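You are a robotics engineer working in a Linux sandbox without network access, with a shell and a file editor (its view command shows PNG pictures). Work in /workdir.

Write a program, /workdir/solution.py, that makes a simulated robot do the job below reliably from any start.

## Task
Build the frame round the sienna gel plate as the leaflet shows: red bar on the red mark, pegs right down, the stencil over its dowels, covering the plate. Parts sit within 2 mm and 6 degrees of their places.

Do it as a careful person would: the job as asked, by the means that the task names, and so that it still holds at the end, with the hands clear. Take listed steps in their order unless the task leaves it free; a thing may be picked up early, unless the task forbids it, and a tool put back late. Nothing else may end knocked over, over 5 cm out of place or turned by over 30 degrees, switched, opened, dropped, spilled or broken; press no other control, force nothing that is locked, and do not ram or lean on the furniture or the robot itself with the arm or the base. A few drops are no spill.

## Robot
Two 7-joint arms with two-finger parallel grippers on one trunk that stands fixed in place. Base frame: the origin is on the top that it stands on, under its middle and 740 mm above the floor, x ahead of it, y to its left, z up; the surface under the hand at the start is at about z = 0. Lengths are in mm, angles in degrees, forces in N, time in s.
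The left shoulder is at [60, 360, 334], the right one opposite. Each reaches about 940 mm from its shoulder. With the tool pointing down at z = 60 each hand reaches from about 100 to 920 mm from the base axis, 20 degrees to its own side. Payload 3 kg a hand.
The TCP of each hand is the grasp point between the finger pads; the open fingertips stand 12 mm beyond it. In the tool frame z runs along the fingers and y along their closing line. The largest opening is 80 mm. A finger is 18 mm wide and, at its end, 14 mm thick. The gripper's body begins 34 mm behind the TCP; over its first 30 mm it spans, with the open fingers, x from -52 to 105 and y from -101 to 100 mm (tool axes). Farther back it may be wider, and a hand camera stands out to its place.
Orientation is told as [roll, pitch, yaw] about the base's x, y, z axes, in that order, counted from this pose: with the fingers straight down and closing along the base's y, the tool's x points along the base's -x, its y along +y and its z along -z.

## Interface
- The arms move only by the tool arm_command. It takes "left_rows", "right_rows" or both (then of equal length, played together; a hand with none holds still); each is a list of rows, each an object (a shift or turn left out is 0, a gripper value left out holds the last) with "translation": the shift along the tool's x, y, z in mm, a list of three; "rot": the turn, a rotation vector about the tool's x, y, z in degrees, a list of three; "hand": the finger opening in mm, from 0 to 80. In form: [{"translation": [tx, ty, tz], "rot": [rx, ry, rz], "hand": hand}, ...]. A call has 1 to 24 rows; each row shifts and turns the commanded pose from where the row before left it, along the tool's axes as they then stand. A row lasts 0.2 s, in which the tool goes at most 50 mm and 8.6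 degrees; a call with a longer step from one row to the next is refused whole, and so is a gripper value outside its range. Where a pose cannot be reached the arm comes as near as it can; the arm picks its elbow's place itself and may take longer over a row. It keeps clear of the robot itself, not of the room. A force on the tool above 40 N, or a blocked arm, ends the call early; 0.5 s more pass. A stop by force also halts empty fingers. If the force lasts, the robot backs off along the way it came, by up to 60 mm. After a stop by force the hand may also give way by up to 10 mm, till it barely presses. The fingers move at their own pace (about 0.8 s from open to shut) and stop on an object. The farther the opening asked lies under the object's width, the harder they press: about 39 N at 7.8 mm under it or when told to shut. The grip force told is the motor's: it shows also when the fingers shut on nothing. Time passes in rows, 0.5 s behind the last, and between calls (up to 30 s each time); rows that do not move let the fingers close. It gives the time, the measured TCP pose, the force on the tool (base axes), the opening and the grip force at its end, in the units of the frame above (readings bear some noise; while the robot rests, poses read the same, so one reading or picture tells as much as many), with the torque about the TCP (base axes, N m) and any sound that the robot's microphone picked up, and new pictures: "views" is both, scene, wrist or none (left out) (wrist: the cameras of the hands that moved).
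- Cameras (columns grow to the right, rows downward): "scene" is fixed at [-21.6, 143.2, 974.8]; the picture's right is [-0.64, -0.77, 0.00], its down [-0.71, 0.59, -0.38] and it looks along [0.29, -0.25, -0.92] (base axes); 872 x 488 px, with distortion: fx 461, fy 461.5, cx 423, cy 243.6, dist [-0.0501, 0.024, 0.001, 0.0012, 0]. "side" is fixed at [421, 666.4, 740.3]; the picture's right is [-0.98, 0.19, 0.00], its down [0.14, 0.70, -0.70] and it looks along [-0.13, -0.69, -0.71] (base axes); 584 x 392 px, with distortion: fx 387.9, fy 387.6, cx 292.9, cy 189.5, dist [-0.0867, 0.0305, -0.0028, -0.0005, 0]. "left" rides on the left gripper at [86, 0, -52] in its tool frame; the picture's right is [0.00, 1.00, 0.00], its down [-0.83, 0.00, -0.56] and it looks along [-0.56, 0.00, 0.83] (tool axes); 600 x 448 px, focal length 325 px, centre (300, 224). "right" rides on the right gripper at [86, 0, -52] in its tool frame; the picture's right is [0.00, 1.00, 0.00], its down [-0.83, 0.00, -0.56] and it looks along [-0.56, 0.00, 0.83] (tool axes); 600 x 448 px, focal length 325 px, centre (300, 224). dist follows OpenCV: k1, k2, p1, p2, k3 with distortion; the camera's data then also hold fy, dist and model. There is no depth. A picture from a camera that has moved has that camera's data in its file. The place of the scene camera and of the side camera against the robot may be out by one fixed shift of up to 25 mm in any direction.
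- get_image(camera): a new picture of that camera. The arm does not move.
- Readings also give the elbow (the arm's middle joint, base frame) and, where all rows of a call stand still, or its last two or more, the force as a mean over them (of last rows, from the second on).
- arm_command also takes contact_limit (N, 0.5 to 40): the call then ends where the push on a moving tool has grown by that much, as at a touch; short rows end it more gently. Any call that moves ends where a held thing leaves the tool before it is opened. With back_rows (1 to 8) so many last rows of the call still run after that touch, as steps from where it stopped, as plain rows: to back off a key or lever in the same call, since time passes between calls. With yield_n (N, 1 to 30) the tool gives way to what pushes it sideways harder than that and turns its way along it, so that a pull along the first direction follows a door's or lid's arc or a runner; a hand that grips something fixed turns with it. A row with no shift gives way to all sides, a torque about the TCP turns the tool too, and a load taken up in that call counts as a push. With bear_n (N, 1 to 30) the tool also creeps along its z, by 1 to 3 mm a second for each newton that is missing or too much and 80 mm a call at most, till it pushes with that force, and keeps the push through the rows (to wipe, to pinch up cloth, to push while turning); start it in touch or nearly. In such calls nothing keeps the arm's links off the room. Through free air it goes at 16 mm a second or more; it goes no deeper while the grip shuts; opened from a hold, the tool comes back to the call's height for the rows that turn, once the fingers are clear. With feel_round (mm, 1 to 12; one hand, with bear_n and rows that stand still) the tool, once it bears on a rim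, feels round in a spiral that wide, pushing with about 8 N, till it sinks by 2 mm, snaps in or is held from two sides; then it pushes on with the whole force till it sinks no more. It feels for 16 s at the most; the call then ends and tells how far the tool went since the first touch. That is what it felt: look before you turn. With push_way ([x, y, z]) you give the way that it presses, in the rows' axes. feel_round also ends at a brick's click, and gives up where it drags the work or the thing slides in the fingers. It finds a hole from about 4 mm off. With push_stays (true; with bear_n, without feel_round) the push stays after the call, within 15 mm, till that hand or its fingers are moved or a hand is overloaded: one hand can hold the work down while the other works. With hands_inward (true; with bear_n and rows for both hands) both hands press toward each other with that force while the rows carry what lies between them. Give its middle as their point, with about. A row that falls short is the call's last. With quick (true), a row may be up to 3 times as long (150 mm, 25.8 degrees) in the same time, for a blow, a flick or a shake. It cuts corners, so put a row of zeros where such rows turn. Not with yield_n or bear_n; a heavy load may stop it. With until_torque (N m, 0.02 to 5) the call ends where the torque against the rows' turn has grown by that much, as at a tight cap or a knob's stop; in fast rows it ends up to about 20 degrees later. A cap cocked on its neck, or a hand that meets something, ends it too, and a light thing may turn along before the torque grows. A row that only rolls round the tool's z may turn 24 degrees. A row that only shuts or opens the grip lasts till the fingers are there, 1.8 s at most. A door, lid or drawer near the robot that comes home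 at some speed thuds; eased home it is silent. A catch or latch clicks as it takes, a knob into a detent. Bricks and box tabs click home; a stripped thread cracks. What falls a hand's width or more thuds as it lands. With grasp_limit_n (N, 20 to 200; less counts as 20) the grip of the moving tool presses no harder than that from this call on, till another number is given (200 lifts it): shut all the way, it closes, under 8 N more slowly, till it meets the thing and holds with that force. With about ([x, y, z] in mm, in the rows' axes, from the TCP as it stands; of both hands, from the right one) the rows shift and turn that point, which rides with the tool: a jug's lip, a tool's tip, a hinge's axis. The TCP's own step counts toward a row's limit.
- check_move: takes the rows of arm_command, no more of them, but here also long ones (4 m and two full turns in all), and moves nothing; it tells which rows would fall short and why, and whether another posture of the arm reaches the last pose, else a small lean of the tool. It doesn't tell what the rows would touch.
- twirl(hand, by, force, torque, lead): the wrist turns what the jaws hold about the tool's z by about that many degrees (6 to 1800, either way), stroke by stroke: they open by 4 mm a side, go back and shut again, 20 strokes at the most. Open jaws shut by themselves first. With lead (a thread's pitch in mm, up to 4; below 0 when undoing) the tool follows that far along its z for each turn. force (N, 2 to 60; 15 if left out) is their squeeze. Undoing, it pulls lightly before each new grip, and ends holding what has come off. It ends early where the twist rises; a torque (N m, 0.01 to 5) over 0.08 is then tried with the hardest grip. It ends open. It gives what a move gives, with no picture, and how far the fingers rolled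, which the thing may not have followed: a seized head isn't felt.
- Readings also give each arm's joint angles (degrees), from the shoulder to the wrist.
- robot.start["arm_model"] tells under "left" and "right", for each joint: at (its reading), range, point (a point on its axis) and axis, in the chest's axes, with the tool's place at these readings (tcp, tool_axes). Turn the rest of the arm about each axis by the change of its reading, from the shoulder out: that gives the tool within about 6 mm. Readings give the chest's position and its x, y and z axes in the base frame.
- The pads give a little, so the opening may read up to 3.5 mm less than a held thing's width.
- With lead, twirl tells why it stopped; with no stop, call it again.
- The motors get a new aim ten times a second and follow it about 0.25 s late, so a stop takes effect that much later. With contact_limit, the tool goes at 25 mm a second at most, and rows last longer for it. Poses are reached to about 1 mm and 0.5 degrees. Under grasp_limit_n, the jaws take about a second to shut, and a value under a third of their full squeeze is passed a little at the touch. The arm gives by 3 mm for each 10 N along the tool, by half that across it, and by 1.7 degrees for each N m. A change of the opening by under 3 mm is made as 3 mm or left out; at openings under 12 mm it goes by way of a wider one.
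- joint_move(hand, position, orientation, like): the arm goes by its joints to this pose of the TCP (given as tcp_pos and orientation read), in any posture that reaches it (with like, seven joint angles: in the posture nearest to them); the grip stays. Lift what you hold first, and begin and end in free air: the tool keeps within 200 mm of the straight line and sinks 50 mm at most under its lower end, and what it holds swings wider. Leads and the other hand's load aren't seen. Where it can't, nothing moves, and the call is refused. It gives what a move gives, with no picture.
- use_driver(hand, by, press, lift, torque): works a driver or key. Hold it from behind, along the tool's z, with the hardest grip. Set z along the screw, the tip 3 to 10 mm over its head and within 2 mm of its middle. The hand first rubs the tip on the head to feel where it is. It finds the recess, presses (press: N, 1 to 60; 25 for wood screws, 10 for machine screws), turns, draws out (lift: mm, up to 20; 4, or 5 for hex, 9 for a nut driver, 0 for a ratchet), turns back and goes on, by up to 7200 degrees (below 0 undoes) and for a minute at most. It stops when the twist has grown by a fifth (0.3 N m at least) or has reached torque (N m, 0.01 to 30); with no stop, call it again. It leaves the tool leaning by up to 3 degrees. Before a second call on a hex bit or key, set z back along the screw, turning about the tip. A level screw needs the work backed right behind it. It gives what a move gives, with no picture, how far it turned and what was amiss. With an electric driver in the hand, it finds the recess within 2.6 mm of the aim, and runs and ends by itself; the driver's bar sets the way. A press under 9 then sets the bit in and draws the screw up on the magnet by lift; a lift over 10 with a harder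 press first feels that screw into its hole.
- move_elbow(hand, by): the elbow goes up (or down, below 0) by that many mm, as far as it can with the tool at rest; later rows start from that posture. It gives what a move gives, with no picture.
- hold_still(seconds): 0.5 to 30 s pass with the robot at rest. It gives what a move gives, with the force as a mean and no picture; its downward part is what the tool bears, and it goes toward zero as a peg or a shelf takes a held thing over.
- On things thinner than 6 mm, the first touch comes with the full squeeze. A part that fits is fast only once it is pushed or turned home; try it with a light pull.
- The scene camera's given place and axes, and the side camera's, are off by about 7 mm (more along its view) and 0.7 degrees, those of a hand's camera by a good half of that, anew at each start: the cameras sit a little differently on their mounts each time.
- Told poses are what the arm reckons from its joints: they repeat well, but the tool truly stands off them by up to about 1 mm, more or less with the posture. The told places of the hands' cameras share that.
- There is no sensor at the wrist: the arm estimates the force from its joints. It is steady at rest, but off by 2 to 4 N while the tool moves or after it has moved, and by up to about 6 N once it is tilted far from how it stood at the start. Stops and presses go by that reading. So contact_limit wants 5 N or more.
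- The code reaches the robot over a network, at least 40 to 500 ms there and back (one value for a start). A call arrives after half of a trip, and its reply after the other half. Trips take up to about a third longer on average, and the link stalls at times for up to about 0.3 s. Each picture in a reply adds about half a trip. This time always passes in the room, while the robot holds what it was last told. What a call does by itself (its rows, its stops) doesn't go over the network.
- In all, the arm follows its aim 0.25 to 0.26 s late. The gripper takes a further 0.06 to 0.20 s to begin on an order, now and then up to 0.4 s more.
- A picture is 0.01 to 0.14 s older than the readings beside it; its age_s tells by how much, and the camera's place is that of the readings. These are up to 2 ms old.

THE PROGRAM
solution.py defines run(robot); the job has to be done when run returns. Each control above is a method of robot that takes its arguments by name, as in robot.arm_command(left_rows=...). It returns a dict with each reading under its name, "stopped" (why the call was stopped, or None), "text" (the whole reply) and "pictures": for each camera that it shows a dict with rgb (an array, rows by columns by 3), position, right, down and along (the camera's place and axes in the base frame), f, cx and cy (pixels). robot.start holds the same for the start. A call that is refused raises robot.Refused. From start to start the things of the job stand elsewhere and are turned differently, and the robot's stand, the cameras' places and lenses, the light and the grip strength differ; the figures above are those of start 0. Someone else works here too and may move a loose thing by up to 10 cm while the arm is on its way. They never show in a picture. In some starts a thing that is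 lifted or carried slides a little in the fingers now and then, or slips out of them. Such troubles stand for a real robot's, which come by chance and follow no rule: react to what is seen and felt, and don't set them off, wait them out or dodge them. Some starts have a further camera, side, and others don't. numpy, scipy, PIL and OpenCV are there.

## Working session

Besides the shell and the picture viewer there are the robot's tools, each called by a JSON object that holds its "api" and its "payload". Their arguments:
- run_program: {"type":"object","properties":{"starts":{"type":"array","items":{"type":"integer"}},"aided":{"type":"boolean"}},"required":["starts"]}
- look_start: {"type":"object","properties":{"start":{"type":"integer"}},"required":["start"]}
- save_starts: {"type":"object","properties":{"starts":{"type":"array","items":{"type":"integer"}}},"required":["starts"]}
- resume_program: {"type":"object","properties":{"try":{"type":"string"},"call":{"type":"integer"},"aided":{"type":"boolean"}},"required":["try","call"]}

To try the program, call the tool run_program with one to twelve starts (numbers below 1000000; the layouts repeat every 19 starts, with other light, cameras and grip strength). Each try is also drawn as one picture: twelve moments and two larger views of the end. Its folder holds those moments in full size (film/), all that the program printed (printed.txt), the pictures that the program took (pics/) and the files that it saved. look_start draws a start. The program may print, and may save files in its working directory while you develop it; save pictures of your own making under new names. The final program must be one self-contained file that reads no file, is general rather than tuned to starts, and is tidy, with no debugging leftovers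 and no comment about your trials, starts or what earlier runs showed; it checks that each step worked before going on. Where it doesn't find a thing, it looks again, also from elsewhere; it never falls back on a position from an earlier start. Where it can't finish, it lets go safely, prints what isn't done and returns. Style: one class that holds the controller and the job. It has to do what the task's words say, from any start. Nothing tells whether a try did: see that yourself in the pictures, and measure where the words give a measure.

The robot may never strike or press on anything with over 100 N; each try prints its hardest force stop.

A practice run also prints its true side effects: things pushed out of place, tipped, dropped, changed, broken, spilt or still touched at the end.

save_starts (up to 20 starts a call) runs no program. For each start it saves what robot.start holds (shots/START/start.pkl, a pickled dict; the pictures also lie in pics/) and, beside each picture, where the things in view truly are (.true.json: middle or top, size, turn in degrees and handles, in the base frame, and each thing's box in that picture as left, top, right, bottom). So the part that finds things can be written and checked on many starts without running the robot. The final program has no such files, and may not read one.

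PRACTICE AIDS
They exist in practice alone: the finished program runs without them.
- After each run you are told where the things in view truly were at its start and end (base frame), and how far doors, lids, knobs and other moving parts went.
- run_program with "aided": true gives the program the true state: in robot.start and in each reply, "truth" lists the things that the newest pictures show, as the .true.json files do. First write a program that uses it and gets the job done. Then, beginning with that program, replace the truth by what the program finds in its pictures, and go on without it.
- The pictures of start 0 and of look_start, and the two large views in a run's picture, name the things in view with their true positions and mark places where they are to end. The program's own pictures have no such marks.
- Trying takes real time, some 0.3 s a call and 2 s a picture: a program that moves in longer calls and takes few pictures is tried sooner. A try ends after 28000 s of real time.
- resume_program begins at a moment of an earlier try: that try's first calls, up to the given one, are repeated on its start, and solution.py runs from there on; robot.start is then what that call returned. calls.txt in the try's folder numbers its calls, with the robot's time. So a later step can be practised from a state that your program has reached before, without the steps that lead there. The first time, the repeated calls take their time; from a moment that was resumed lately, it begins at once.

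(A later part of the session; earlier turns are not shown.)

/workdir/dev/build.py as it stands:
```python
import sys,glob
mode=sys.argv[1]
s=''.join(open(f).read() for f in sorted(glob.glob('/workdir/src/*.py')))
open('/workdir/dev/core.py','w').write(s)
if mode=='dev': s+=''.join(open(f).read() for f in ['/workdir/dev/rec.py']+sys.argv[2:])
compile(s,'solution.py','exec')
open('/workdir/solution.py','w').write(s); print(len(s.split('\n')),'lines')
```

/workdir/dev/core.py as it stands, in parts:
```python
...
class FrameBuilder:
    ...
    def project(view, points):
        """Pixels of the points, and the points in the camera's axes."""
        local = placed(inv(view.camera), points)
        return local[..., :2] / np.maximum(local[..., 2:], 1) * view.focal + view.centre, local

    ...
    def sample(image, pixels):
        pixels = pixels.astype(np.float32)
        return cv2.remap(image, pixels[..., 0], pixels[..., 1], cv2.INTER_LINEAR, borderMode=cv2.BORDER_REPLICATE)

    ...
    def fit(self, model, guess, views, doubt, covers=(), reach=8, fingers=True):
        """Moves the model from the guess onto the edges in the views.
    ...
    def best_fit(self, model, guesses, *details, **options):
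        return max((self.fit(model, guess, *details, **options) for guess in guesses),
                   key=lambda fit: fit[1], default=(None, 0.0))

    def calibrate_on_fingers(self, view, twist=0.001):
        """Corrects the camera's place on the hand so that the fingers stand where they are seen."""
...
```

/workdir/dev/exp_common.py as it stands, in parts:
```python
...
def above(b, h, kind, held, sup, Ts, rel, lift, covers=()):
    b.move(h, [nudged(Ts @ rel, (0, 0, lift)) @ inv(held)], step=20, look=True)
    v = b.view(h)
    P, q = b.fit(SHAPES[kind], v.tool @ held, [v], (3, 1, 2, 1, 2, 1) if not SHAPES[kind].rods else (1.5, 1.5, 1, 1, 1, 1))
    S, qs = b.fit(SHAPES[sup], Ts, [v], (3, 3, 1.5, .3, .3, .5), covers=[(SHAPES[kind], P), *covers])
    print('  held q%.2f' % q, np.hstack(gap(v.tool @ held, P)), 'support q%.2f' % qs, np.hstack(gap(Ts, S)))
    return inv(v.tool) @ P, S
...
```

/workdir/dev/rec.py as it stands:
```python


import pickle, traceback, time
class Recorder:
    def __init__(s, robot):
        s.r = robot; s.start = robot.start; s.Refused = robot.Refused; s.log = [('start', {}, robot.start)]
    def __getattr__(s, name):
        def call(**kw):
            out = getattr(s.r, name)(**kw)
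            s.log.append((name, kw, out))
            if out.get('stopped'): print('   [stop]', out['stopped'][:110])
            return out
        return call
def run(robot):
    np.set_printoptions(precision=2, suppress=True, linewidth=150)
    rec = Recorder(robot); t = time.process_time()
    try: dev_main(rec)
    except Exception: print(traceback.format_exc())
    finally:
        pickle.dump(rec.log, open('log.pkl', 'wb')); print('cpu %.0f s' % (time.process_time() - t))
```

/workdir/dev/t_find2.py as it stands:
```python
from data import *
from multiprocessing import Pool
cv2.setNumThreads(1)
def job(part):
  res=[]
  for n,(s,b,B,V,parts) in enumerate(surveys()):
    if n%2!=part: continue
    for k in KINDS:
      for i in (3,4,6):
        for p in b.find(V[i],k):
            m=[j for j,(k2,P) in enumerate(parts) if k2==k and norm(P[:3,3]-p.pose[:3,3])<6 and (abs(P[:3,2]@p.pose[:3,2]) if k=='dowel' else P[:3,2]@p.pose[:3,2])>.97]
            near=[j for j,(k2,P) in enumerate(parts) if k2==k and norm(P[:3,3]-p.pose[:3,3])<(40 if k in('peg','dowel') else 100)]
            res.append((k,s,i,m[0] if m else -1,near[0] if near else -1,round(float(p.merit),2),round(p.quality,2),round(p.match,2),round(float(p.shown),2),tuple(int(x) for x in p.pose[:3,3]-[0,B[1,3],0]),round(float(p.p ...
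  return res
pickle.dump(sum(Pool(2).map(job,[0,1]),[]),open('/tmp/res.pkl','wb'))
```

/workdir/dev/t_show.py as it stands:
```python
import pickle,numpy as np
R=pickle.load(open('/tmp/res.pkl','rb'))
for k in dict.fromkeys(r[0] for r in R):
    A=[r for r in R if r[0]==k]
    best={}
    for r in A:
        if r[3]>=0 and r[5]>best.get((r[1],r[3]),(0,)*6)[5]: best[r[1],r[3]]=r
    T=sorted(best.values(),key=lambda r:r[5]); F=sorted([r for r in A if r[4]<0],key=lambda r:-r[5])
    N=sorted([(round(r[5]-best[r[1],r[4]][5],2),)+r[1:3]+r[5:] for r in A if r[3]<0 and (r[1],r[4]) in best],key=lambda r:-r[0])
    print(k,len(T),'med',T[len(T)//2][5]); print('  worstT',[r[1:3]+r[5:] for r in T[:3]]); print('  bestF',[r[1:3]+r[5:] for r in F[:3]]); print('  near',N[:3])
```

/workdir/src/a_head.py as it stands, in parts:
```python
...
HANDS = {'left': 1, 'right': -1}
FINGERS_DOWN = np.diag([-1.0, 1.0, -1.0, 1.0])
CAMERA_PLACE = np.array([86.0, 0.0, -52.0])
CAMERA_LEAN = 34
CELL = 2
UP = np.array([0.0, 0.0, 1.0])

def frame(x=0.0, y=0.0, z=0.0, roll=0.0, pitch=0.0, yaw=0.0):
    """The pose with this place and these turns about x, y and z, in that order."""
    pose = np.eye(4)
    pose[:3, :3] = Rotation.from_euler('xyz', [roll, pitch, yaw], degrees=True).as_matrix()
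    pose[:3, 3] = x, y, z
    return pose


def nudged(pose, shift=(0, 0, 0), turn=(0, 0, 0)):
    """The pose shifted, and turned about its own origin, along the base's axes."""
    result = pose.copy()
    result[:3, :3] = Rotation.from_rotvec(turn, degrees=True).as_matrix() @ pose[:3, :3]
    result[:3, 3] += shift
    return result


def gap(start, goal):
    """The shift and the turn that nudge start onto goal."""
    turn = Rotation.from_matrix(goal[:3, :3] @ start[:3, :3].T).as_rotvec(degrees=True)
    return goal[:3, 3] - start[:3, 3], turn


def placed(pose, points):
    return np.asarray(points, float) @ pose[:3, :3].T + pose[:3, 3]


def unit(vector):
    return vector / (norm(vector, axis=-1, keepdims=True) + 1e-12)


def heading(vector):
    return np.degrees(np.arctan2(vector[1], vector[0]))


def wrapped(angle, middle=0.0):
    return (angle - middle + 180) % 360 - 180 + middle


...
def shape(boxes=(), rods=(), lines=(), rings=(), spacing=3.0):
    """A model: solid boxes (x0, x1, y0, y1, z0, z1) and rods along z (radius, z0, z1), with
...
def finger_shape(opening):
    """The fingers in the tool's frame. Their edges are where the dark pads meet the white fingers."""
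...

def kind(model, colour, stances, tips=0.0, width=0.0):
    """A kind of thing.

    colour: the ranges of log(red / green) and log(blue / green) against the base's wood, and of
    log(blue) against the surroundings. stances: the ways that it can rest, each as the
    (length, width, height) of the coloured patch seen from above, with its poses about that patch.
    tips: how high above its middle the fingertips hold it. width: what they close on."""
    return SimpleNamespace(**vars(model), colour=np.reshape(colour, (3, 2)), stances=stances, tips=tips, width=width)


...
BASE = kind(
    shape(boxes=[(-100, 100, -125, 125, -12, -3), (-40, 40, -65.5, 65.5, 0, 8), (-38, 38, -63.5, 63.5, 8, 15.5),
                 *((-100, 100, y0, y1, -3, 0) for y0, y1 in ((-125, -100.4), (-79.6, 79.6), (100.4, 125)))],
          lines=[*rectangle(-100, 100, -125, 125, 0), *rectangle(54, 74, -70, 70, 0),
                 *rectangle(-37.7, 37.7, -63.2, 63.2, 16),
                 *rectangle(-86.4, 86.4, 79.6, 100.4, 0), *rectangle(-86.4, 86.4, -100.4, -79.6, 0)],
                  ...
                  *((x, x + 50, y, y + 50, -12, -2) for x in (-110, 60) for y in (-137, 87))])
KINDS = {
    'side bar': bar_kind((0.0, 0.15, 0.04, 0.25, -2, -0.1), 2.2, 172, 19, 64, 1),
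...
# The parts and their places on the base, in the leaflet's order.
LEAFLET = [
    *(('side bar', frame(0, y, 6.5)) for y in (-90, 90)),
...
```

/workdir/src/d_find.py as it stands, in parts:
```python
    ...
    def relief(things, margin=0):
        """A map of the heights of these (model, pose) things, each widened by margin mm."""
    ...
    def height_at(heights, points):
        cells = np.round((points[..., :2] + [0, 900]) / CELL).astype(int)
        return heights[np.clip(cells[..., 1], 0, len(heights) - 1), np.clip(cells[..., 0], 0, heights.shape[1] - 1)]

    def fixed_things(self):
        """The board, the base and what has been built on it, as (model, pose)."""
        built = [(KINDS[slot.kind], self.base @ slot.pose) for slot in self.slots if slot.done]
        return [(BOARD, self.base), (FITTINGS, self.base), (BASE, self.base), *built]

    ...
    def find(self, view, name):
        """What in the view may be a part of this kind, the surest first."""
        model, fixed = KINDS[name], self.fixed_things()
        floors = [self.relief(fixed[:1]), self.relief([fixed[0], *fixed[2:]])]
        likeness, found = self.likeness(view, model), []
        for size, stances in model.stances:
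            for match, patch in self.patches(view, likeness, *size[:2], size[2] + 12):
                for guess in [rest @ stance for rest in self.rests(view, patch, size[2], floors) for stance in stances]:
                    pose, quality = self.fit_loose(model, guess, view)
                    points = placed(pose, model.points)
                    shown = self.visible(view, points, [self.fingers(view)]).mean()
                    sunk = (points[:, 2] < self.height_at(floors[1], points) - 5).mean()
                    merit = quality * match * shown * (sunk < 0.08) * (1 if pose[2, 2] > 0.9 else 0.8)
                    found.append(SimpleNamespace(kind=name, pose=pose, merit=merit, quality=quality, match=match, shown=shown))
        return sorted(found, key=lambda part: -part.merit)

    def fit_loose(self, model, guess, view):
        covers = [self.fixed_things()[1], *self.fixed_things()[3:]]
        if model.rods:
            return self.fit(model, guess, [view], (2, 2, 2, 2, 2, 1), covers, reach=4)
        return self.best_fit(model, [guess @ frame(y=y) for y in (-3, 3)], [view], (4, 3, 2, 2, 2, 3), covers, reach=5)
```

```bash
cd /workdir
python - <<'E'
p='/workdir/src/a_head.py'; s=open(p).read()
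s=s.replace('''def nudged(''','''def tool_pose(point, yaw=0.0, pitch=0.0):
    return frame(*point, 0, pitch, yaw) @ FINGERS_DOWN


def raised(pose, height):
    return frame(z=height) @ pose


def nudged(''',1)
s=s.replace('''def kind(model,''','''def hand_points(opening):
    """Points on the fingers, and on the gripper's body, camera and wrist, in the tool's frame."""
    fingers = [(x, side * (opening / 2 + y), z) for x in (-9, -3, 3, 9) for side in (1, -1)
               for y, z in ((0, TIP), (5, TIP), (10, TIP), (14.3, TIP), (0, 4), (14.3, 4), (16, -5), (22, -15), (28, -25))]
    body = [*product(range(-30, 31, 10), range(-104, 105, 8), (-29,)),
            *product(range(-54, -30, 8), range(-24, 25, 8), (-39,)),
            *((x, y, z) for x, z in ((45, -45), (60, -52), (76, -55), (86, -48), (98, -43), (113, -65)) for y in (-16, 0, 16)),
            *((60 * np.cos(angle), 60 * np.sin(angle), z) for angle in np.arange(12) * np.pi / 6 for z in (-110, -190, -270))]
    return np.array(fingers + body)


def kind(model,''',1)
s=s.replace("CELL = 2\n","TIP = 12.3\nCELL = 2\n")
s=s.replace("KINDS = {",'''LEAFLET_ROOM = shape([(183 + 30 * step, 400, -240, 240, -24, 36 + 60 * step) for step in range(5)])
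ROBOT_ROOM = [(shape([(0, 105, -70, 70, 0, 900)]), frame()),
              *((shape(rods=[(108, 0, 420)]), frame(60, 360 * side)) for side in HANDS.values())]
KINDS = {''')
s=s.replace("LEAFLET = [","STEPS = [")
open(p,'w').write(s)
p='/workdir/src/d_find.py'; s=open(p).read()
s=s.replace('''        likeness, found = self.likeness(view, model), []
''','''        solid = cv2.erode(floors[1], np.ones((3, 3)))
        likeness, found = self.likeness(view, model), []
''').replace("self.height_at(floors[1], points) - 5","self.height_at(solid, points) - 5")
s=s.replace('''                    found.append(SimpleNamespace(kind=name, pose=pose, merit=merit, quality=quality, match=match, shown=shown))
''','''                    found.append(SimpleNamespace(kind=name, pose=pose, merit=merit))
''')
s+='''
    def look_down(self, hand, x, y, height=340):
        """Takes a picture straight down from this place."""
        self.use(hand)
        self.travel(hand, tool_pose((x, y, height), 0, CAMERA_LEAN) @ frame(*-CAMERA_PLACE), opening=80, look=True)
        return self.view(hand)

    def assembly(self):
        """One model of the base with the bars that are in place."""
        pieces = [(BASE, frame()), *((KINDS[slot.kind], slot.pose) for slot in self.slots[:4] if slot.done)]
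        solids = [placed(pose, corners) for model, pose in pieces for corners in model.solids]
        return SimpleNamespace(points=np.vstack([placed(pose, model.points) for model, pose in pieces]),
                               tangents=np.vstack([model.tangents @ pose[:3, :3].T for model, pose in pieces]),
                               boxes=np.array([np.c_[corners.min(0), corners.max(0)] for corners in solids]), rods=())

    def track_base(self, view, covers=()):
        """Follows the base, which shifts a little with its board under the work."""
        pose, quality = self.fit(self.assembly(), self.base, [view], (3, 3, 1.5, 0.2, 0.2, 0.6),
                                 [*self.fixed_things()[7:], *covers])
        if quality < 0.4:
            raise RuntimeError('the base is not seen where it was')
        self.base = frame(*pose[:3, 3], yaw=heading(pose[:3, 0]))

    def find_base(self):
        """Finds the base by its red mark, or by the red bar once that covers the mark."""
        marks = [KINDS['red bar'].stances[0][0] if self.slots[2].done else BASE.stances[0][0]]
        for hand, x, y in (('right', 330, -40), ('right', 330, -300), ('left', 330, 240), ('left', 380, 0)):
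            view = self.look_down(hand, x, y)
            self.calibrate_on_fingers(view)
            patches = self.patches(view, self.likeness(view, BASE), *marks[0][:2], 24 + 16 * self.slots[2].done)
            guesses = [frame(*patch[:2, 3], 12, yaw=heading(patch[:3, 0])) @ stance
                       for _, patch in patches for stance in BASE.stances[0][1]]
            pose, quality = self.best_fit(self.assembly(), guesses, [view], (5, 5, 3, 0.5, 0.5, 2), reach=10)
            if quality > 0.5:
                self.base = frame(*pose[:3, 3], yaw=heading(pose[:3, 0]))
                return
        raise RuntimeError('the base is not found')

    def calibrate(self, hand):
        """Sets the camera's place by the fingers, and its lean and colour cast by the level wooden base."""
        for height in (290, 260, 320):
            view = self.look_down(hand, self.base[0, 3] + 10, self.base[1, 3], height)
            self.calibrate_on_fingers(view)
            pose, quality = self.fit(self.assembly(), self.base, [view], (5, 5, 5, 1, 1, 1))
            view.camera = nudged(view.camera, turn=np.degrees(np.cross(pose[:3, 2], UP)))
            if quality > 0.5 and self.calibrate_on_fingers(view, 0.5) > 0.5:
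                self.track_base(view)
                wood = placed(self.base, list(product((-92, -84, 90), range(-70, 71, 10), (0,))))
                red, green, blue = np.log(np.median(self.sample(view.image, self.project(view, wood[None])[0])[0], 0) + 4)
                self.casts[hand] = red - green, blue - green
                return view
        raise RuntimeError(f'the {hand} camera cannot be calibrated')

    def loose(self, name):
        return [part for part in self.parts if part.kind == name]

    def missing(self, name):
        return sum(slot.kind == name and not slot.done for slot in self.slots) - len(self.loose(name))

    def note_parts(self, view):
        """Adds what the view shows to the list of loose parts, and keeps the surest of each kind."""
        for name, model in KINDS.items():
            seats = [(slot.done, self.base @ slot.pose) for slot in self.slots if slot.kind == name]
            if all(done for done, _ in seats):
                continue
            taken = [seat for done, seat in seats if done] + [part.pose for part in self.mistaken if part.kind == name]
            found = [part for part in self.find(view, name) if part.merit > 0.2]
            kept = []
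            for part in sorted(found + self.loose(name), key=lambda part: -part.merit):
                others = taken + [other.pose for other in kept]
                if part.merit > (0.25 if model.rods else 0.36) and not any(self.clash(model, part.pose, o) for o in others):
                    kept.append(part)
                    part.rivals = [rival.pose for rival in found if norm(rival.pose[:3, 3] - part.pose[:3, 3]) < 30]
            self.parts = [part for part in self.parts if part.kind != name] + kept[:sum(not done for done, _ in seats)]

    @staticmethod
    def clash(model, pose, other):
        """Whether two parts of one kind would be in each other's place."""
        offset = np.abs(placed(inv(other), pose[:3, 3]))
        return norm(pose[:2, 3] - other[:2, 3]) < 22 if model.rods else offset[0] < 150 and norm(offset[1:]) < 17

    def survey(self, names, near=None):
        """Looks down from one place after another till no part of these kinds is missing."""
        places = [(345, -280, 340), (345, 280, 340), (330, 0, 340), (235, 220, 280), (235, -230, 280),
                  (380, 400, 340), (380, -400, 340), (240, 0, 280), (400, 170, 260), (400, -170, 260)]
        places = [(x + self.base[0, 3] - 320, np.clip(y + self.base[1, 3], -540, 540), z) for x, y, z in places]
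        if near is not None:
            places.insert(0, (np.clip(near[0], 235, 400), near[1], 290))
        for x, y, height in places:
            if not any(self.missing(name) for name in names):
                break
            hand = 'left' if y > self.base[1, 3] / 2 else 'right'
            if self.reaches(hand, [tool_pose((x, y, height), 0, CAMERA_LEAN) @ frame(*-CAMERA_PLACE)]):
                self.note_parts(self.look_down(hand, x, y, height))
'''
open(p,'w').write(s)
E
cat > src/b_arm.py <<'E'


class FrameBuilder:
    """The controller of both arms, and the job. A step that does not work raises RuntimeError."""

    def __init__(self, robot):
        self.robot = robot
        self.state = robot.start
        self.mounts = {hand: frame(*CAMERA_PLACE, -CAMERA_LEAN, 0, 90) for hand in HANDS}
        self.casts = {hand: (0.18, -0.31) for hand in HANDS}
        self.base = None
        self.slots = [SimpleNamespace(kind=name, pose=pose, done=False) for name, pose in STEPS]
        self.parts = []
        self.mistaken = []
        self.load = None

    # ------------------------------------------------------------------ moving the arms

    def tool(self, hand):
        return frame(*self.state[f'{hand}_tcp_pos'], *self.state[f'{hand}_orientation']) @ FINGERS_DOWN

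    def opening(self, hand):
        return self.state[f'{hand}_grip_width']

    def force(self, hand):
        return np.array(self.state.get(f'{hand}_mean force', self.state[f'{hand}_force']))

    @staticmethod
    def other(hand):
        return 'left' if hand == 'right' else 'right'

    @staticmethod
    def rows(start, goals, step, turn):
        """Rows of at most step mm and turn degrees that lead from start through the goals."""
        rows = []
        for goal in goals:
            shift, twist = gap(start, goal)
            count = int(np.ceil(max(norm(shift) / step, norm(twist) / turn, 1)))
            for _ in range(count):
                rows.append({'translation': (shift @ start[:3, :3] / count).tolist(),
                             'rot': (twist @ start[:3, :3] / count).tolist()})
                start = nudged(start, shift / count, twist / count)
        return rows

    def play(self, hand, rows, look=False, **options):
        """Plays the rows; with look, ends at rest with a picture. Gives why it stopped, or None."""
        rows = rows + [{}] * (3 if look else 0)
        for first in range(0, len(rows), 24):
            views = {'views': 'wrist'} if look and first + 24 >= len(rows) else {}
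            self.state = self.robot.arm_command(**{f'{hand}_rows': rows[first:first + 24]}, **views, **options)
            if self.state['stopped']:
                break
        return self.state['stopped']

    def move(self, hand, goals, step=45, turn=8, opening=None, **options):
        """Goes through the goals on straight lines; being stopped on the way is a failure."""
        rows = self.rows(self.tool(hand), goals, step, turn)
        if opening is not None:
            rows[0]['hand'] = float(opening)
        stopped = self.play(hand, rows, **options)
        if stopped:
            raise RuntimeError(stopped)

    def rise(self, hand, height, step=10, **options):
        self.move(hand, [raised(self.tool(hand), height)], step, **options)

    def set_fingers(self, hand, opening):
        self.play(hand, [{'hand': float(opening)}])

    @staticmethod
    def wrist_yaw(hand, pose):
        """The tool's yaw and the middle of the range that the wrist allows for it at that place."""
        middle = heading(pose[:2, 3] - [60, 360 * HANDS[hand]]) - 45 * HANDS[hand]
        return wrapped(heading(pose[:3, 1]) - 90, middle), middle

    def route(self, hand, start, goal, height, count=4):
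        """Poses that lead up to this height, across and down, turning the way that the wrist can."""
        first, last = (raised(pose, max(0, height - pose[2, 3])) for pose in (start, goal))
        spin = (self.wrist_yaw(hand, goal)[0] - self.wrist_yaw(hand, start)[0]) * UP
        shift, lean = gap(first, nudged(last, turn=-spin))
        return [*(nudged(nudged(first, shift * t, lean * t), turn=spin * t) for t in np.linspace(0, 1, count + 1)), goal]

    def travel(self, hand, goal, opening=None, look=False):
        """Goes to the goal over all that is known to stand in the way; a load is carried low."""
        start, points, carrying = self.tool(hand), hand_points(80), self.load and self.load.hand == hand
        if carrying:
            points = np.vstack([hand_points(20), placed(self.load.pose, KINDS[self.load.kind].points)])
        heights = self.obstacles(8)
        for height in range(60 if carrying else 120, 330, 12):
            way = self.route(hand, start, goal, height, 40)
            if all(self.clearance(heights, pose, points) > 8 for pose in way[2:-3]):
                break
        self.move(hand, self.route(hand, start, goal, height), 28 if carrying else 45, opening=opening, look=look)
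        shift, turn = gap(self.tool(hand), goal)
        if norm(shift) > 15 or norm(turn) > 6:
            raise RuntimeError(f'the {hand} arm did not get where it was sent')

    def park(self, hand):
        pose = tool_pose((400, 540 * HANDS[hand], 300), 30 * HANDS[hand])
        if norm(gap(self.tool(hand), pose)[0]) > 20:
            self.travel(hand, pose)

    def use(self, hand):
        """Clears the table for this hand."""
        self.park(self.other(hand))

    def reaches(self, hand, goals):
        """Whether the robot says that the hand can go through these goals."""
        self.use(hand)
        stops = [self.tool(hand), *goals]
        way = [pose for start, goal in zip(stops, goals) for pose in self.route(hand, start, goal, 120, 3)]
        try:
            return 'every row is in reach' in self.robot.check_move(**{f'{hand}_rows': self.rows(stops[0], way, 2000, 180)})['text']
        except self.robot.Refused:
            return False
E
cat > src/e_plan.py <<'E'

    # ------------------------------------------------------------------ choosing hand and grip

    def obstacles(self, margin, but=None):
        """The height map of all that the hands must keep off."""
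        things = ROBOT_ROOM + [(KINDS[part.kind], part.pose) for part in self.parts if part is not but]
        if self.base is not None:
            things += [*self.fixed_things(), (LEAFLET_ROOM, self.base)]
        return self.relief(things, margin)

    def clearance(self, heights, pose, points):
        points = placed(pose, points)
        return (points[:, 2] - self.height_at(heights, points)).min()

    def strain(self, hand, pose):
        """How awkward the pose is for that arm: near 0 is easy, and 10 or more is out of reach."""
        reach = norm(pose[:3, 3] - 220 * pose[:3, 2] - [60, 360 * HANDS[hand], 334])
        yaw, middle = self.wrist_yaw(hand, pose)
        return (np.interp(reach, (305, 320, 345, 420, 680, 770, 800, 815), (10, 3, 1, 0, 0, 1, 3, 10))
                + np.interp(abs(yaw - middle), (0, 100, 145, 160), (0, 0.3, 1.5, 10)))

    @staticmethod
    def grip_at(pose, height, yaw=0, pitch=0, slide=0):
        """The tool with the lowest corner of its fingertips this high above the pose's origin."""
        lean = np.radians(pitch)
        return pose @ frame(slide) @ tool_pose((0, 0, height + TIP * np.cos(lean) + 9 * abs(np.sin(lean))), yaw, pitch)

    def grips(self, part, for_hand_over=False):
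        """The ways to take the part, as (cost, tool pose)."""
        model, pose = KINDS[part.kind], part.pose
        if model.rods and abs(pose[2, 2]) > 0.8:
            upright = frame(*pose[:3, 3])
            return [(abs(pitch) / 14, self.grip_at(upright, model.tips, yaw, pitch))
                    for yaw in range(0, 360, 15) for pitch in (0, 15, -15, 30, -30, 40)]
        if model.rods:
            level = frame(*pose[:3, 3], yaw=heading(pose[:3, 2]))
            if for_hand_over:
                return [(-pitch / 14, self.grip_at(level, -4.5, 0, pitch, -11)) for pitch in (0, -12)]
            return [(abs(pitch) / 14 + abs(skew) / 12 + abs(slide) / 10, self.grip_at(level, -4.5, yaw + skew, pitch, slide))
                    for yaw, skew, pitch, slide in product((0, 180), (0, 15, -15), (0, 12, -12, 22, -22, 32), (0, 7, -7))]
        rolled = pose @ frame(roll=-90 * np.round(heading(pose[2, [2, 1]]) / 90))
        return [(abs(pitch) / 9 + abs(slide) / 20, self.grip_at(rolled, model.tips, yaw, pitch, slide))
                for yaw, pitch, slide in product((0, 180), (0, 12, -12, 20), (0, 15, -15, 30, -30))]

    def plan(self, part, grips, goals):
        """Chooses hand, grip and opening to bring the part to one of its goals, or gives None.

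        goals holds the poses of the part that will do, for each hand."""
        width, heights, options = KINDS[part.kind].width, self.obstacles(2, but=part), []
        hands = {spare: hand_points(width + spare) for spare in (18, 10, 6)}
        for cost, grip in grips:
            spare = next((spare for spare, points in hands.items() if self.clearance(heights, grip, points) > 0.3), None)
            for hand in HANDS if spare else ():
                effort = cost + self.strain(hand, grip) + (18 - spare) / 6
                if effort < 10:
                    options.append((effort, hand, grip, width + spare))
        plans = []
        for effort, hand, grip, opening in sorted(options, key=lambda option: option[0])[:150]:
            puts = [goal @ inv(part.pose) @ grip for goal in goals[hand]]
            costs = [self.strain(hand, put) + abs(self.wrist_yaw(hand, put)[0] - self.wrist_yaw(hand, grip)[0]) / 250
                     + 10 * (self.clearance(heights, put, hands[6][72:]) < 2) for put in puts]
            plans += [SimpleNamespace(cost=effort + costs[index], hand=hand, grip=grip, opening=opening,
                                      put=puts[index], goal=index) for index in np.argsort(costs)[:2]]
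        for _ in range(40):
            best = min(plans, key=lambda plan: plan.cost, default=None)
            if best is None or best.cost >= 10:
                break
            if self.reaches(best.hand, [best.grip, best.put]):
                return best
            for plan in plans:
                alike = plan.hand == best.hand and norm(gap(plan.grip, best.grip)[1]) < 32
                plan.cost += 10 if plan is best else 0.4 * alike
        return None

    def free_spots(self, part):
        """Poses for the part, resting as it does now, on clear stretches of the board."""
        points = KINDS[part.kind].points
        heights, level, spots = self.obstacles(24, but=part), self.base[2, 3] - 12, []
        resting = nudged(part.pose, -part.pose[:3, 3])
        resting = nudged(resting, turn=np.degrees(np.cross(resting[:3, np.abs(resting[2, :3]).argmax()], UP))
                         * np.sign(resting[2, np.abs(resting[2, :3]).argmax()]))
        for x, y, yaw in product(range(70, -41, -22), range(-330, 331, 22), range(0, 360, 45)):
            spot = self.base @ frame(x, y, -12 - placed(resting, points)[:, 2].min(), yaw=yaw) @ resting
            if np.abs(self.height_at(heights, placed(spot, points[::6])) - level).max() < 1:
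                spots.append(spot)
        return sorted(spots, key=lambda spot: norm(spot[:2, 3] - [400, 0]))[:24]
E
cat > src/f_job.py <<'E'

    # ------------------------------------------------------------------ taking and handing over

    def take(self, part, plan):
        """Looks at the part from close by, grips it and lifts it."""
        hand, model = plan.hand, KINDS[part.kind]
        self.travel(hand, raised(plan.grip, 65), opening=50, look=True)
        view = self.view(hand)
        fits = [self.fit_loose(model, guess, view, 8) for guess in [part.pose, *part.rivals]]
        pose, quality = max(fits, key=lambda fit: fit[1] * (1 if fit is fits[0] else 0.85))
        if quality < (0.36 if model.rods else 0.55):
            self.parts.remove(part)
            self.mistaken.append(part)
            raise RuntimeError(f'the {part.kind} is not where it was seen')
        shift, turn = gap(part.pose, pose)
        tipped = np.degrees(np.arccos(min(1, pose[:3, 2] @ part.pose[:3, 2])))
        before, part.pose, part.rivals = part.pose, pose, []
        if norm(shift) > 6 or tipped > 20:
            raise RuntimeError(f'the {part.kind} rests otherwise than it seemed')
        if model.rods:
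            turn = UP * wrapped(heading(pose[:3, 2]) - heading(before[:3, 2])) * (abs(pose[2, 2]) < 0.8)
        grip = nudged(before, shift, turn) @ inv(before) @ plan.grip
        self.move(hand, [raised(grip, 24)], 15, opening=plan.opening)
        self.parts.remove(part)
        self.grasp(hand, part.kind, pose, grip)
        self.rise(hand, 20, 5)

    def grasp(self, hand, name, pose, grip):
        """Goes the last bit down onto the part and shuts the fingers on it."""
        self.move(hand, [raised(grip, 6)], 4, contact_limit=10)
        self.move(hand, [grip], 2, contact_limit=10)
        held = inv(self.tool(hand)) @ pose
        held[1, 3] = 0
        self.set_fingers(hand, 0)
        if not KINDS[name].width - 10 < self.opening(hand) < KINDS[name].width + 3:
            raise RuntimeError(f'the fingers missed the {name}')
        self.load = SimpleNamespace(hand=hand, kind=name, pose=held)

    def release(self, hand, spare=8):
        """Opens the fingers a little, makes sure that they are free, and draws them up."""
        self.load = None
        for _ in range(3):
            self.set_fingers(hand, min(80, self.opening(hand) + spare))
            if self.state[f'{hand}_grip_force'] < 5:
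                break
        self.rise(hand, 30, 7)

    def fit_load(self, view):
        """Finds out how the load lies in the fingers, where it may have slid."""
        model, expected = KINDS[self.load.kind], view.tool @ self.load.pose
        slides = [(0, 0, 0), (0, 3, 0), (0, 7, 0), (3, 2, 0), (-3, 2, 0), (0, 2, 5), (0, 2, -5), (0, 2, 11), (0, 2, -11)]
        doubt = (1.5, 1.5, 2, 1.5, 1.5, 1) if model.rods else (3, 1, 2, 1, 2, 1)
        fits = [self.fit(model, view.tool @ frame(x, 0, z, pitch=pitch) @ self.load.pose, [view], doubt)
                for x, z, pitch in slides]
        pose, quality = max(fits, key=lambda fit: fit[1] - 0.01 * norm(np.hstack(gap(expected, fit[0]))))
        if quality < 0.25 or self.opening(view.hand) < 4:
            raise RuntimeError(f'the {self.load.kind} is not seen in the fingers')
        self.load.pose = inv(view.tool) @ pose
        return model, pose

    def set_down(self, spot):
        """Lowers the load onto a free spot and lets go."""
        hand = self.load.hand
        put = spot @ inv(self.load.pose)
        self.travel(hand, raised(put, 14))
        self.play(hand, self.rows(self.tool(hand), [raised(put, -1)], 1.2, 2), contact_limit=7)
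        self.release(hand)

    def stand_up(self, part, slot):
        """Takes a lying rod with one hand, turns it upright in the air and passes it to the other."""
        model, seat, meetings = KINDS[part.kind], self.base @ slot.pose, {}
        for giver, side in HANDS.items():
            can_finish = self.strain(self.other(giver), tool_pose(seat[:3, 3] + 25 * UP)) < 3
            meetings[giver] = [frame(400, y * side, 190, yaw=-90 * side) @ frame(yaw=twist)
                               for y in (0, 60) for twist in (0, 20 * side, -20 * side) if can_finish]
        ends = [part.pose] + [part.pose @ frame(roll=180)] * (part.kind == 'dowel')
        for end in ends:
            ahead = unit(end[:3, 2])
            across = unit(np.cross(UP, ahead))
            part.pose = end.copy()
            part.pose[:3, :2] = np.c_[np.cross(across, ahead), across]
            plan = self.plan(part, self.grips(part, for_hand_over=True), meetings)
            if plan:
                break
        else:
            return False
        self.take(part, plan)
        giver, taker, meeting = plan.hand, self.other(plan.hand), meetings[plan.hand][plan.goal]
        self.rise(giver, 130, 20)
        self.travel(giver, plan.put, look=True)
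        pose = self.fit_load(self.view(giver))[1]
        grip = self.grip_at(frame(*pose[:3, 3]), model.tips + 2, heading(meeting[:3, 0]) + 180)
        self.travel(taker, raised(grip, 50), opening=40, look=True)
        covers = [(finger_shape(self.opening(giver))[0], self.tool(giver))]
        seen, quality = self.fit(model, pose, [self.view(taker)], (2, 2, 0.7, 1, 1, 1), covers)
        if quality < 0.3:
            raise RuntimeError(f'the {part.kind} is not seen in the other hand')
        grip = nudged(grip, seen[:3, 3] - pose[:3, 3])
        self.move(taker, [raised(grip, 22)], 10)
        self.grasp(taker, part.kind, seen, grip)
        self.set_fingers(giver, 40)
        self.move(giver, [self.tool(giver) @ frame(z=-70)], 15)
        self.park(giver)
        puts = [seat @ frame(yaw=yaw) @ inv(self.load.pose) for yaw in range(0, 360, 15)]
        self.load.pose = self.load.pose @ frame(yaw=-15 * np.argmin([self.strain(taker, put) for put in puts]))
        return True

    # ------------------------------------------------------------------ putting parts in

    def aim(self, slot, lift, aside=0):
        """Holds the load above its place and measures both in one picture. Gives the pose of the place."""
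        hand = self.load.hand
        self.travel(hand, self.base @ slot.pose @ frame(0, aside, lift + 8) @ inv(self.load.pose))
        for _ in range(3):
            hover = self.base @ slot.pose @ frame(0, aside, lift)
            self.move(hand, [hover @ inv(self.load.pose)], 5, 2, look=True)
            view = self.view(hand)
            load = self.fit_load(view)
            self.track_base(view, [load])
            shift, turn = gap(load[1], self.base @ slot.pose @ frame(0, aside, lift))
            if norm(shift) < 3 and norm(turn) < 2.5:
                return self.seat(slot, view, [load])
            self.rise(hand, 6)
        raise RuntimeError(f'the {slot.kind} does not stay put in the fingers')

    def seat(self, slot, view, covers=()):
        """Where the part belongs. Pegs, dowels and stencil go by the bar under them, which has a little play."""
        if slot in self.slots[:4]:
            return self.base @ slot.pose
        bar = self.slots[2 if slot.pose[0, 3] > 0 else 3]
        covers = [*covers, *(thing for thing in self.fixed_things()[2:] if thing[0] is not KINDS[bar.kind])]
        pose, quality = self.fit(KINDS[bar.kind], self.base @ bar.pose, [view], (0.5, 0.5, 0.02, 0.02, 0.02, 0.2), covers, 3)
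        if quality < 0.35:
            raise RuntimeError(f'the {bar.kind} is not seen in its place')
        return pose @ inv(bar.pose) @ slot.pose

    def roll_in(self, slot, seat, steps):
        """Leads a bar through (along, outward, lift, roll) steps, rolled about its outer lower edge."""
        outward = np.sign(slot.pose[:3, 1] @ slot.pose[:3, 3])
        edge = np.array([0, 10 * outward, KINDS[slot.kind].boxes[:, 2].min()])
        way = [seat @ frame(*(edge + [along, outward * out, lift]), -outward * roll) @ frame(*-edge) @ inv(self.load.pose)
               for along, out, lift, roll in steps]
        self.move(self.load.hand, way[:1], 4, 2)
        self.play(self.load.hand, self.rows(self.tool(self.load.hand), way[1:], 1.1, 1))

    def put_side_bar(self, slot):
        """Dips one edge into the pocket, lets the pocket's ends and wall guide it, and lays it flat."""
        self.roll_in(slot, self.aim(slot, 16), [
            (-1.8, -1.5, 6, 5), (-1.8, -1.5, -0.5, 5), (2, -1.5, -0.5, 5), (-1.5, -1.5, -0.5, 5), (0, -1.5, -0.5, 5),
            (0, 1.8, -0.5, 5), (0, 1.5, -1.5, 0), (0, 0, -2, 0)])
        self.release(self.load.hand, 4.5)

    def put_cross_bar(self, slot):
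        """Lays the bar in the side bars' notches, a little off lengthwise, and pushes it on till it drops."""
        hand = self.load.hand
        end = -HANDS[hand] * np.sign((self.base @ slot.pose)[1, 0])
        seat = self.aim(slot, 24)
        self.roll_in(slot, seat, [(6 * end, out, lift, roll) for out, lift, roll in (
            (-1.5, 19, 5), (-1.5, 13, 5), (1.8, 13, 5), (1.5, 12, 0), (0, 11, 0), (0, 7.5, 0))])
        self.release(hand, 9)
        push = min((self.grip_at(seat, 4, yaw, slide=121 * end) for yaw in (0, 180)), key=lambda pose: self.strain(hand, pose))
        back = seat[:3, 0] * end
        self.travel(hand, nudged(push, 11 * back + 26 * UP), opening=0)
        self.move(hand, [nudged(push, 11 * back)], 4, contact_limit=10)
        self.play(hand, self.rows(self.tool(hand), [nudged(push, -0.7 * back)], 1, 1))
        self.move(hand, [nudged(push, 4 * back), nudged(push, 4 * back + 35 * UP)], 6)

    def push_down(self, hand, goal, entry, firmness):
        """Pushes the tool down to the goal step by step, giving way sideways. Gives how far it is short.

        It pushes gently while it is still entry mm or more above the goal, then with up to firmness N."""
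        self.play(hand, [{}] * 2)
        idle, before = self.force(hand), np.inf
        for _ in range(45):
            shift, push = gap(self.tool(hand), goal)[0], self.force(hand) - idle
            short = -shift[2]
            bottomed = short < 1 and before - short < 0.4 and push[2] > 6
            if short < -1.2 or bottomed or push[2] > (min(firmness, 17) if short > entry else firmness):
                break
            step = np.r_[np.clip(0.35 * shift[:2] + 0.06 * push[:2], -0.6, 0.6), -2.0] @ self.tool(hand)[:3, :3]
            before = short
            if self.play(hand, [{'translation': (step / 2).tolist()}] * 2 + [{}] * 2):
                idle = idle + 0
        self.play(hand, self.rows(self.tool(hand), [raised(self.tool(hand), max(0, push[2] - 3) * 0.3)], 2, 1))
        return short

    def put_straight_in(self, slot, depth, firmness, aside=0):
        """Lowers a peg, a dowel or the stencil by depth mm into its place, feeling round where it catches."""
        hand = self.load.hand
        goal = self.aim(slot, depth + 7, aside) @ inv(self.load.pose)
        self.move(hand, [raised(goal, depth + 6)], 4, 1)
        self.move(hand, [raised(goal, depth + 2)], 1.5, 1)
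        for attempt in range(3):
            if attempt:
                down = -UP @ self.tool(hand)[:3, :3]
                self.play(hand, [{}] * 3, bear_n=12, feel_round=2 + attempt, push_way=down.tolist())
                self.rise(hand, 2)
            short = self.push_down(hand, goal, depth - 2.5, firmness)
            if short < 1.2:
                break
        if short > depth - 4:
            self.rise(hand, 20, 4)
            raise RuntimeError(f'the {slot.kind} does not go in')
        self.release(hand, 11)

    def press(self, slot, pose):
        """Presses a part that stands too high in its place down with the shut fingertips."""
        top = KINDS[slot.kind].points[:, 2].max()
        heights, points, seat = self.obstacles(2), hand_points(0), self.base @ slot.pose
        options = [(hand, self.grip_at(frame(*seat[:3, 3]), top, yaw)) for hand in HANDS for yaw in range(0, 360, 30)]
        for hand, goal in sorted(options, key=lambda option: self.strain(*option)):
            if self.clearance(heights, goal, points) > 0 and self.reaches(hand, [goal]):
                proud = pose[2, 3] - seat[2, 3]
                self.travel(hand, raised(goal, proud + 25), opening=0)
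                self.move(hand, [raised(goal, proud + 3)], 4)
                self.push_down(hand, goal, np.inf, 33)
                self.rise(hand, 30)
                return hand
        raise RuntimeError(f'no hand reaches the {slot.kind} to press it')

    def measure(self, hand, slot):
        """Looks at a place from close by and from above. Gives the part's pose there and how far it is out."""
        model, views = KINDS[slot.kind], []
        self.rise(hand, 35, 20, opening=80, look=True)
        for view in (self.view(hand), self.look_down(hand, self.base[0, 3] + 15, self.base[1, 3], 250)):
            self.track_base(view, [(model, self.base @ slot.pose)])
            views.append((view, self.base))
        for view, base in views:
            view.camera, view.tool = (self.base @ inv(base) @ pose for pose in (view.camera, view.tool))
        seat = self.base @ slot.pose
        doubt = (0.7, 0.7, 3, 2, 2, 1) if model.rods else (3, 2, 3, 3, 2, 1)
        pose, quality = self.best_fit(model, [raised(seat, lift) for lift in (0, 3, 8, 14)], [view for view, _ in views],
                                      doubt, self.fixed_things()[2:], reach=6)
        if quality < 0.35:
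            raise RuntimeError(f'the {slot.kind} is not seen in its place')
        errors = np.vstack([placed(pose, corners) - placed(seat, corners) for corners in model.solids[:1]])
        return pose, errors

    def confirm(self, hand, slot):
        """Makes sure that the part sits right down in its place, pressing it if need be."""
        for _ in range(3):
            pose, errors = self.measure(hand, slot)
            if errors[:, 2].mean() < 1.2 and np.abs(errors).max() < 2.3:
                slot.done = True
                return
            if slot in self.slots[:4]:
                self.parts.append(SimpleNamespace(kind=slot.kind, pose=pose, merit=1, rivals=[]))
                break
            hand = self.press(slot, pose)
        raise RuntimeError(f'the {slot.kind} does not sit right down')

    # ------------------------------------------------------------------ the job

    def fetch(self, slot):
        """Gets a part for this place into a hand, the right way up."""
        model, seat = KINDS[slot.kind], self.base @ slot.pose
        if not self.loose(slot.kind):
            self.survey([slot.kind], self.last_seen)
        if not self.loose(slot.kind):
            self.mistaken = []
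            raise RuntimeError(f'no {slot.kind} is found')
        parts = sorted(self.loose(slot.kind), key=lambda part: (part.pose[2, 2] < 0.8, norm(gap(part.pose, seat)[0])))
        for part in parts:
            self.last_seen = part.pose[:3, 3]
            if part.pose[2, 2] > 0.8:
                turns = range(0, 360, 15 if model.rods else 360 if slot.kind == 'stencil' else 180)
                goals = [seat @ frame(yaw=turn) for turn in turns]
                plan = self.plan(part, self.grips(part), dict.fromkeys(HANDS, goals))
                if plan:
                    self.take(part, plan)
                    self.load.pose = self.load.pose @ frame(yaw=-turns[plan.goal])
                    return
            elif model.rods and self.stand_up(part, slot):
                return
        for part in parts:
            spots = self.free_spots(part)
            plan = self.plan(part, self.grips(part), dict.fromkeys(HANDS, spots))
            if plan:
                self.take(part, plan)
                self.set_down(spots[plan.goal])
                self.last_seen = spots[plan.goal][:3, 3]
                return self.fetch(slot)
        self.parts = [part for part in self.parts if part.kind != slot.kind]
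        raise RuntimeError(f'no hand can take the {slot.kind}')

    def install(self, slot):
        self.fetch(slot)
        hand = self.load.hand
        if slot.kind == 'side bar':
            self.put_side_bar(slot)
        elif slot.kind == 'peg':
            self.put_straight_in(slot, 23, 28)
        elif slot.kind == 'dowel':
            self.put_straight_in(slot, 16, 32)
        elif slot.kind == 'stencil':
            self.put_straight_in(slot, 20, 15, aside=28)
        else:
            self.put_cross_bar(slot)
        self.confirm(hand, slot)

    def recover(self):
        """Puts down what is still held and draws both hands up."""
        if self.load and self.opening(self.load.hand) > 4:
            hand = self.load.hand
            self.rise(hand, 25, 5)
            part = SimpleNamespace(kind=self.load.kind, pose=self.tool(hand) @ self.load.pose)
            spot = min(self.free_spots(part), key=lambda spot: self.strain(hand, spot @ inv(self.load.pose)))
            self.set_down(spot)
            self.last_seen = spot[:3, 3]
        self.load = None
        for hand in HANDS:
            if self.tool(hand)[2, 3] < 150:
                self.release(hand)

    def build(self):
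        self.last_seen = None
        self.find_base()
        for hand in HANDS:
            self.calibrate(self.other(hand))
        self.survey(list(KINDS))
        for slot in self.slots:
            for _ in range(6):
                try:
                    self.install(slot)
                    break
                except RuntimeError as trouble:
                    print(f'{slot.kind}: {trouble}')
                    self.recover()
            else:
                break
        for hand in HANDS:
            self.park(hand)
        print('Not done:', [slot.kind for slot in self.slots if not slot.done])
E
python - <<'E'
p='/workdir/src/d_find.py'; s=open(p).read()
s=s.replace("def fit_loose(self, model, guess, view):","def fit_loose(self, model, guess, view, reach=4):").replace("(2, 2, 2, 2, 2, 1), covers, reach=4)","(2, 2, 2, 2, 2, 1), covers, reach)").replace("(4, 3, 2, 2, 2, 3), covers, reach=5)","(4, 3, 2, 2, 2, 3), covers, reach + 1)")
open(p,'w').write(s)
E
cat > dev/trace.py <<'E'

import functools, sys
OUT = open('trace.txt', 'w')
def say(*a): print(*a, file=OUT, flush=True)
def P(T): return '(%.1f %.1f %.1f|z %.2f %.2f %.2f|x%.0f)' % (*T[:3, 3], *T[:3, 2], heading(T[:3, 0]))
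def name_of(m): return next((k for k, v in KINDS.items() if v is m), 'base' if len(m.points) > 500 else 'fingers')
def wrap(name, after):
    f = getattr(FrameBuilder, name)
    @functools.wraps(f)
    def g(self, *a, **k):
        r = f(self, *a, **k); caller = sys._getframe(1).f_code.co_name
        t = after(self, r, caller, *a, **k)
        if t: say('%4d %5.0fs %s: %s' % (len(self.robot.log) - 1, self.state['time_s'], name, t))
        return r
    setattr(FrameBuilder, name, g)
def truths(self, kind, pose):
    c = [t for t in self.state.get('truth', []) if kind.split()[0] in t['name'] and 'tilt' in t]
    t = min(c, key=lambda t: norm(np.array(t['centre']) - pose[:3, 3]), default=None)
    return ' true %s t%s' % (t['centre'], t['tilt']) if t else ''
def on_fit(self, r, caller, model, guess, *a, **k):
    if caller in ('track_base', 'seat', 'stand_up', 'calibrate'): return '%s %s q%.2f %s' % (caller, name_of(model), r[1], np.hstack(gap(guess, r[0])))
LAST = {}
def on_load(self, r, caller, view): return '%s held %s w%.1f' % (self.load.kind, P(self.load.pose), view.opening)
wrap('fit', on_fit)
wrap('fit_load', on_load)
wrap('fit_loose', lambda s, r, c, m, g, *a: c in ('take', '<listcomp>') and 'q%.2f %s%s' % (r[1], P(r[0]), truths(s, name_of(m), r[0])))
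wrap('note_parts', lambda s, r, c, v: ' '.join('%s%.2f(%.0f,%.0f,%.0f)' % (p.kind[:4], p.merit, *p.pose[:3, 3]) for p in s.parts))
wrap('reaches', lambda s, r, c, h, g: not r and '%s NO %s %s' % (h, ' '.join(P(x) for x in g), s.robot.log[-1][2]['text'][:140].replace('\n', ' ')))
wrap('plan', lambda s, r, c, p, *a: '%s %s -> ' % (p.kind, P(p.pose)) + ('%s cost %.1f open %d grip %s put %s' % (r.hand, r.cost, r.opening, P(r.grip), P(r.put)) if r else 'none'))
wrap('grasp', lambda s, r, c, h, *a: '%s w%.1f f%.0f held %s' % (h, s.opening(h), s.state[h + '_grip_force'], P(s.load.pose)))
wrap('push_down', lambda s, r, c, h, g, *a: 'short %.1f  off %s' % (r, gap(g, s.tool(h))[0]))
wrap('measure', lambda s, r, c, h, slot: '%s err mean %s max %.1f%s' % (slot.kind, r[1].mean(0), np.abs(r[1]).max(), truths(s, slot.kind, r[0])))
wrap('recover', lambda s, r, c: 'done')
_print = print
def print(*a): _print(*a); say('##', *a)
def dev_main(robot): FrameBuilder(robot).build()
E
python dev/build.py dev dev/trace.py
```

```text
1107 lines
```

{"api": "run_program", "payload": {"starts": [0], "aided": true}}

```text
start 0: the program crashed; ended at 11 s after 3 calls; force stops 0; side effects: none; picture: runs/022_start0/film.png
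truly, at the start (base frame, mm): dark side bar middle [385.0, 183.0, 22.0], turned -88.0 degrees; dark side bar middle [385.0, -167.0, 22.0], turned -92.0 degrees; pale front bar middle [385.0, -227.0, 20.0], turned 1.0 degrees; red back bar middle [385.0, -287.0, 20.0], turned -1.0 degrees; yellow peg middle [245.0, -167.0, 30.0], turned -90.0 degrees; yellow peg middle [245.0, -217.0, 30.0], turned -90.0 degrees; yellow peg middle [245.0, -267.0, 30.0], turned -90.0 degrees; yellow peg middle [245.0, -317.0, 30.0], turned -90.0 degrees; register dowel middle [232.0, 155.0, 30.0], turned 81.0 degrees; register dowel middle [245.0, 258.0, 30.0], turned -90.0 degrees; framed pebble stencil middle [351.0, 309.0, 19.0], turned -145.0 degrees; frame leaflet middle [620.0, 8.0, 133.0], turned -90.0 degrees; frame project board middle [355.0, 8.0, 16.0], turned -90.0 degrees; gel plate base middle [320.0, 8.0, 26.0], turned -90.0 degrees; teal t-shirt middle [329.0, -496.0, 32.0], its own corners (two of the hem, then the upper outer ends) [[241.0, -504.0, 2.0], [314.0, -491.0, 1.0], [374.0, -594.0, 1.0], [270.0, -420.0, 1.0]], the middle of its top edge [416.0, -519.0, 2.0], 21% lying open
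truly, at the end (base frame, mm): dark side bar middle [385.0, 183.0, 22.0], turned -88.0 degrees; dark side bar middle [385.0, -167.0, 22.0], turned -92.0 degrees; pale front bar middle [385.0, -227.0, 20.0], turned 1.0 degrees; red back bar middle [385.0, -287.0, 20.0], turned -1.0 degrees; yellow peg middle [245.0, -167.0, 30.0], turned -90.0 degrees; yellow peg middle [245.0, -217.0, 30.0], turned -90.0 degrees; yellow peg middle [245.0, -267.0, 30.0], turned -90.0 degrees; yellow peg middle [245.0, -317.0, 30.0], turned -90.0 degrees; register dowel middle [232.0, 155.0, 30.0], turned 81.0 degrees; register dowel middle [245.0, 258.0, 30.0], turned -90.0 degrees; framed pebble stencil middle [351.0, 309.0, 19.0], turned -145.0 degrees; gel plate base middle [320.0, 8.0, 26.0], turned -90.0 degrees; frame project board middle [355.0, 8.0, 16.0], turned -90.0 degrees; frame leaflet middle [620.0, 8.0, 133.0], turned -90.0 degrees; spotted cloth middle [332.0, 521.0, 15.0], its own corners [[468.0, 591.0, 1.0], [253.0, 601.0, 1.0], [205.0, 443.0, 1.0], [448.0, 453.0, 2.0]], 38% lying open
 2 s
Traceback (most recent call last):
  File "solution.py", line 1067, in run
    try: dev_main(rec)
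         ~~~~~~~~^^^^^
  File "solution.py", line 1106, in dev_main
    def dev_main(robot): FrameBuilder(robot).build()
                         ~~~~~~~~~~~~~~~~~~~~~~~~~^^
  File "solution.py", line 1036, in build
    self.calibrate(self.other(hand))
    ~~~~~~~~~~~~~~^^^^^^^^^^^^^^^^^^
  File "solution.py", line 581, in calibrate
    pose, quality = self.fit(self.assembly(), self.base, [view], (5, 5, 5, 1, 1, 1))
                    ~~~~~~~~^^^^^^^^^^^^^^^^^^^^^^^^^^^^^^^^^^^^^^^^^^^^^^^^^^^^^^^^
  File "solution.py", line 1083, in g
    if t: say('%4d %5.0fs %s: %s' % (len(self.robot.log) - 1, self.state['time_s'], name, t))
          ~~~^^^^^^^^^^^^^^^^^^^^^^^^^^^^^^^^^^^^^^^^^^^^^^^^^^^^^^^^^^^^^^^^^^^^^^^^^^^^^^^^
  File "solution.py", line 1074, in say
    def say(*a): print(*a, file=OUT, flush=True)
                 ~~~~~^^^^^^^^^^^^^^^^^^^^^^^^^^
TypeError: print() got an unexpected keyword argument 'file'

During handling of the above exception, another exception occurred:

Traceback (most recent call last):
  File "solution.py", line 1068, in run
    except Exception: print(traceback.format_exc())
                      ~~~~~^^^^^^^^^^^^^^^^^^^^^^^^
  File "solution.py", line 1105, in print
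    def print(*a): _print(*a); say('##', *a)
                               ~~~^^^^^^^^^^
  File "solution.py", line 1074, in say
    def say(*a): print(*a, file=OUT, flush=True)
                 ~~~~~^^^^^^^^^^^^^^^^^^^^^^^^^^
TypeError: print() got an unexpected keyword argument 'file'

During handling of the above exception, another exception occurred:

Traceback (most recent call last):
  File "solution.py", line 1070, in run
    pickle.dump(rec.log, open('log.pkl', 'wb')); print('cpu %.0f s' % (time.process_time() - t))
                                                 ~~~~~^^^^^^^^^^^^^^^^^^^^^^^^^^^^^^^^^^^^^^^^^^
  File "solution.py", line 1105, in print
    def print(*a): _print(*a); say('##', *a)
                               ~~~^^^^^^^^^^
  File "solution.py", line 1074, in say
    def say(*a): print(*a, file=OUT, flush=True)
                 ~~~~~^^^^^^^^^^^^^^^^^^^^^^^^^^
TypeError: print() got an unexpected keyword argument 'file'
```

```bash
cd /workdir; sed -i 's/^def say(\*a): print(\*a, file=OUT, flush=True)/def say(*a): OUT.write(" ".join(map(str, a)) + "\\n"); OUT.flush()/' dev/trace.py && python dev/build.py dev dev/trace.py
```

```text
1107 lines
```

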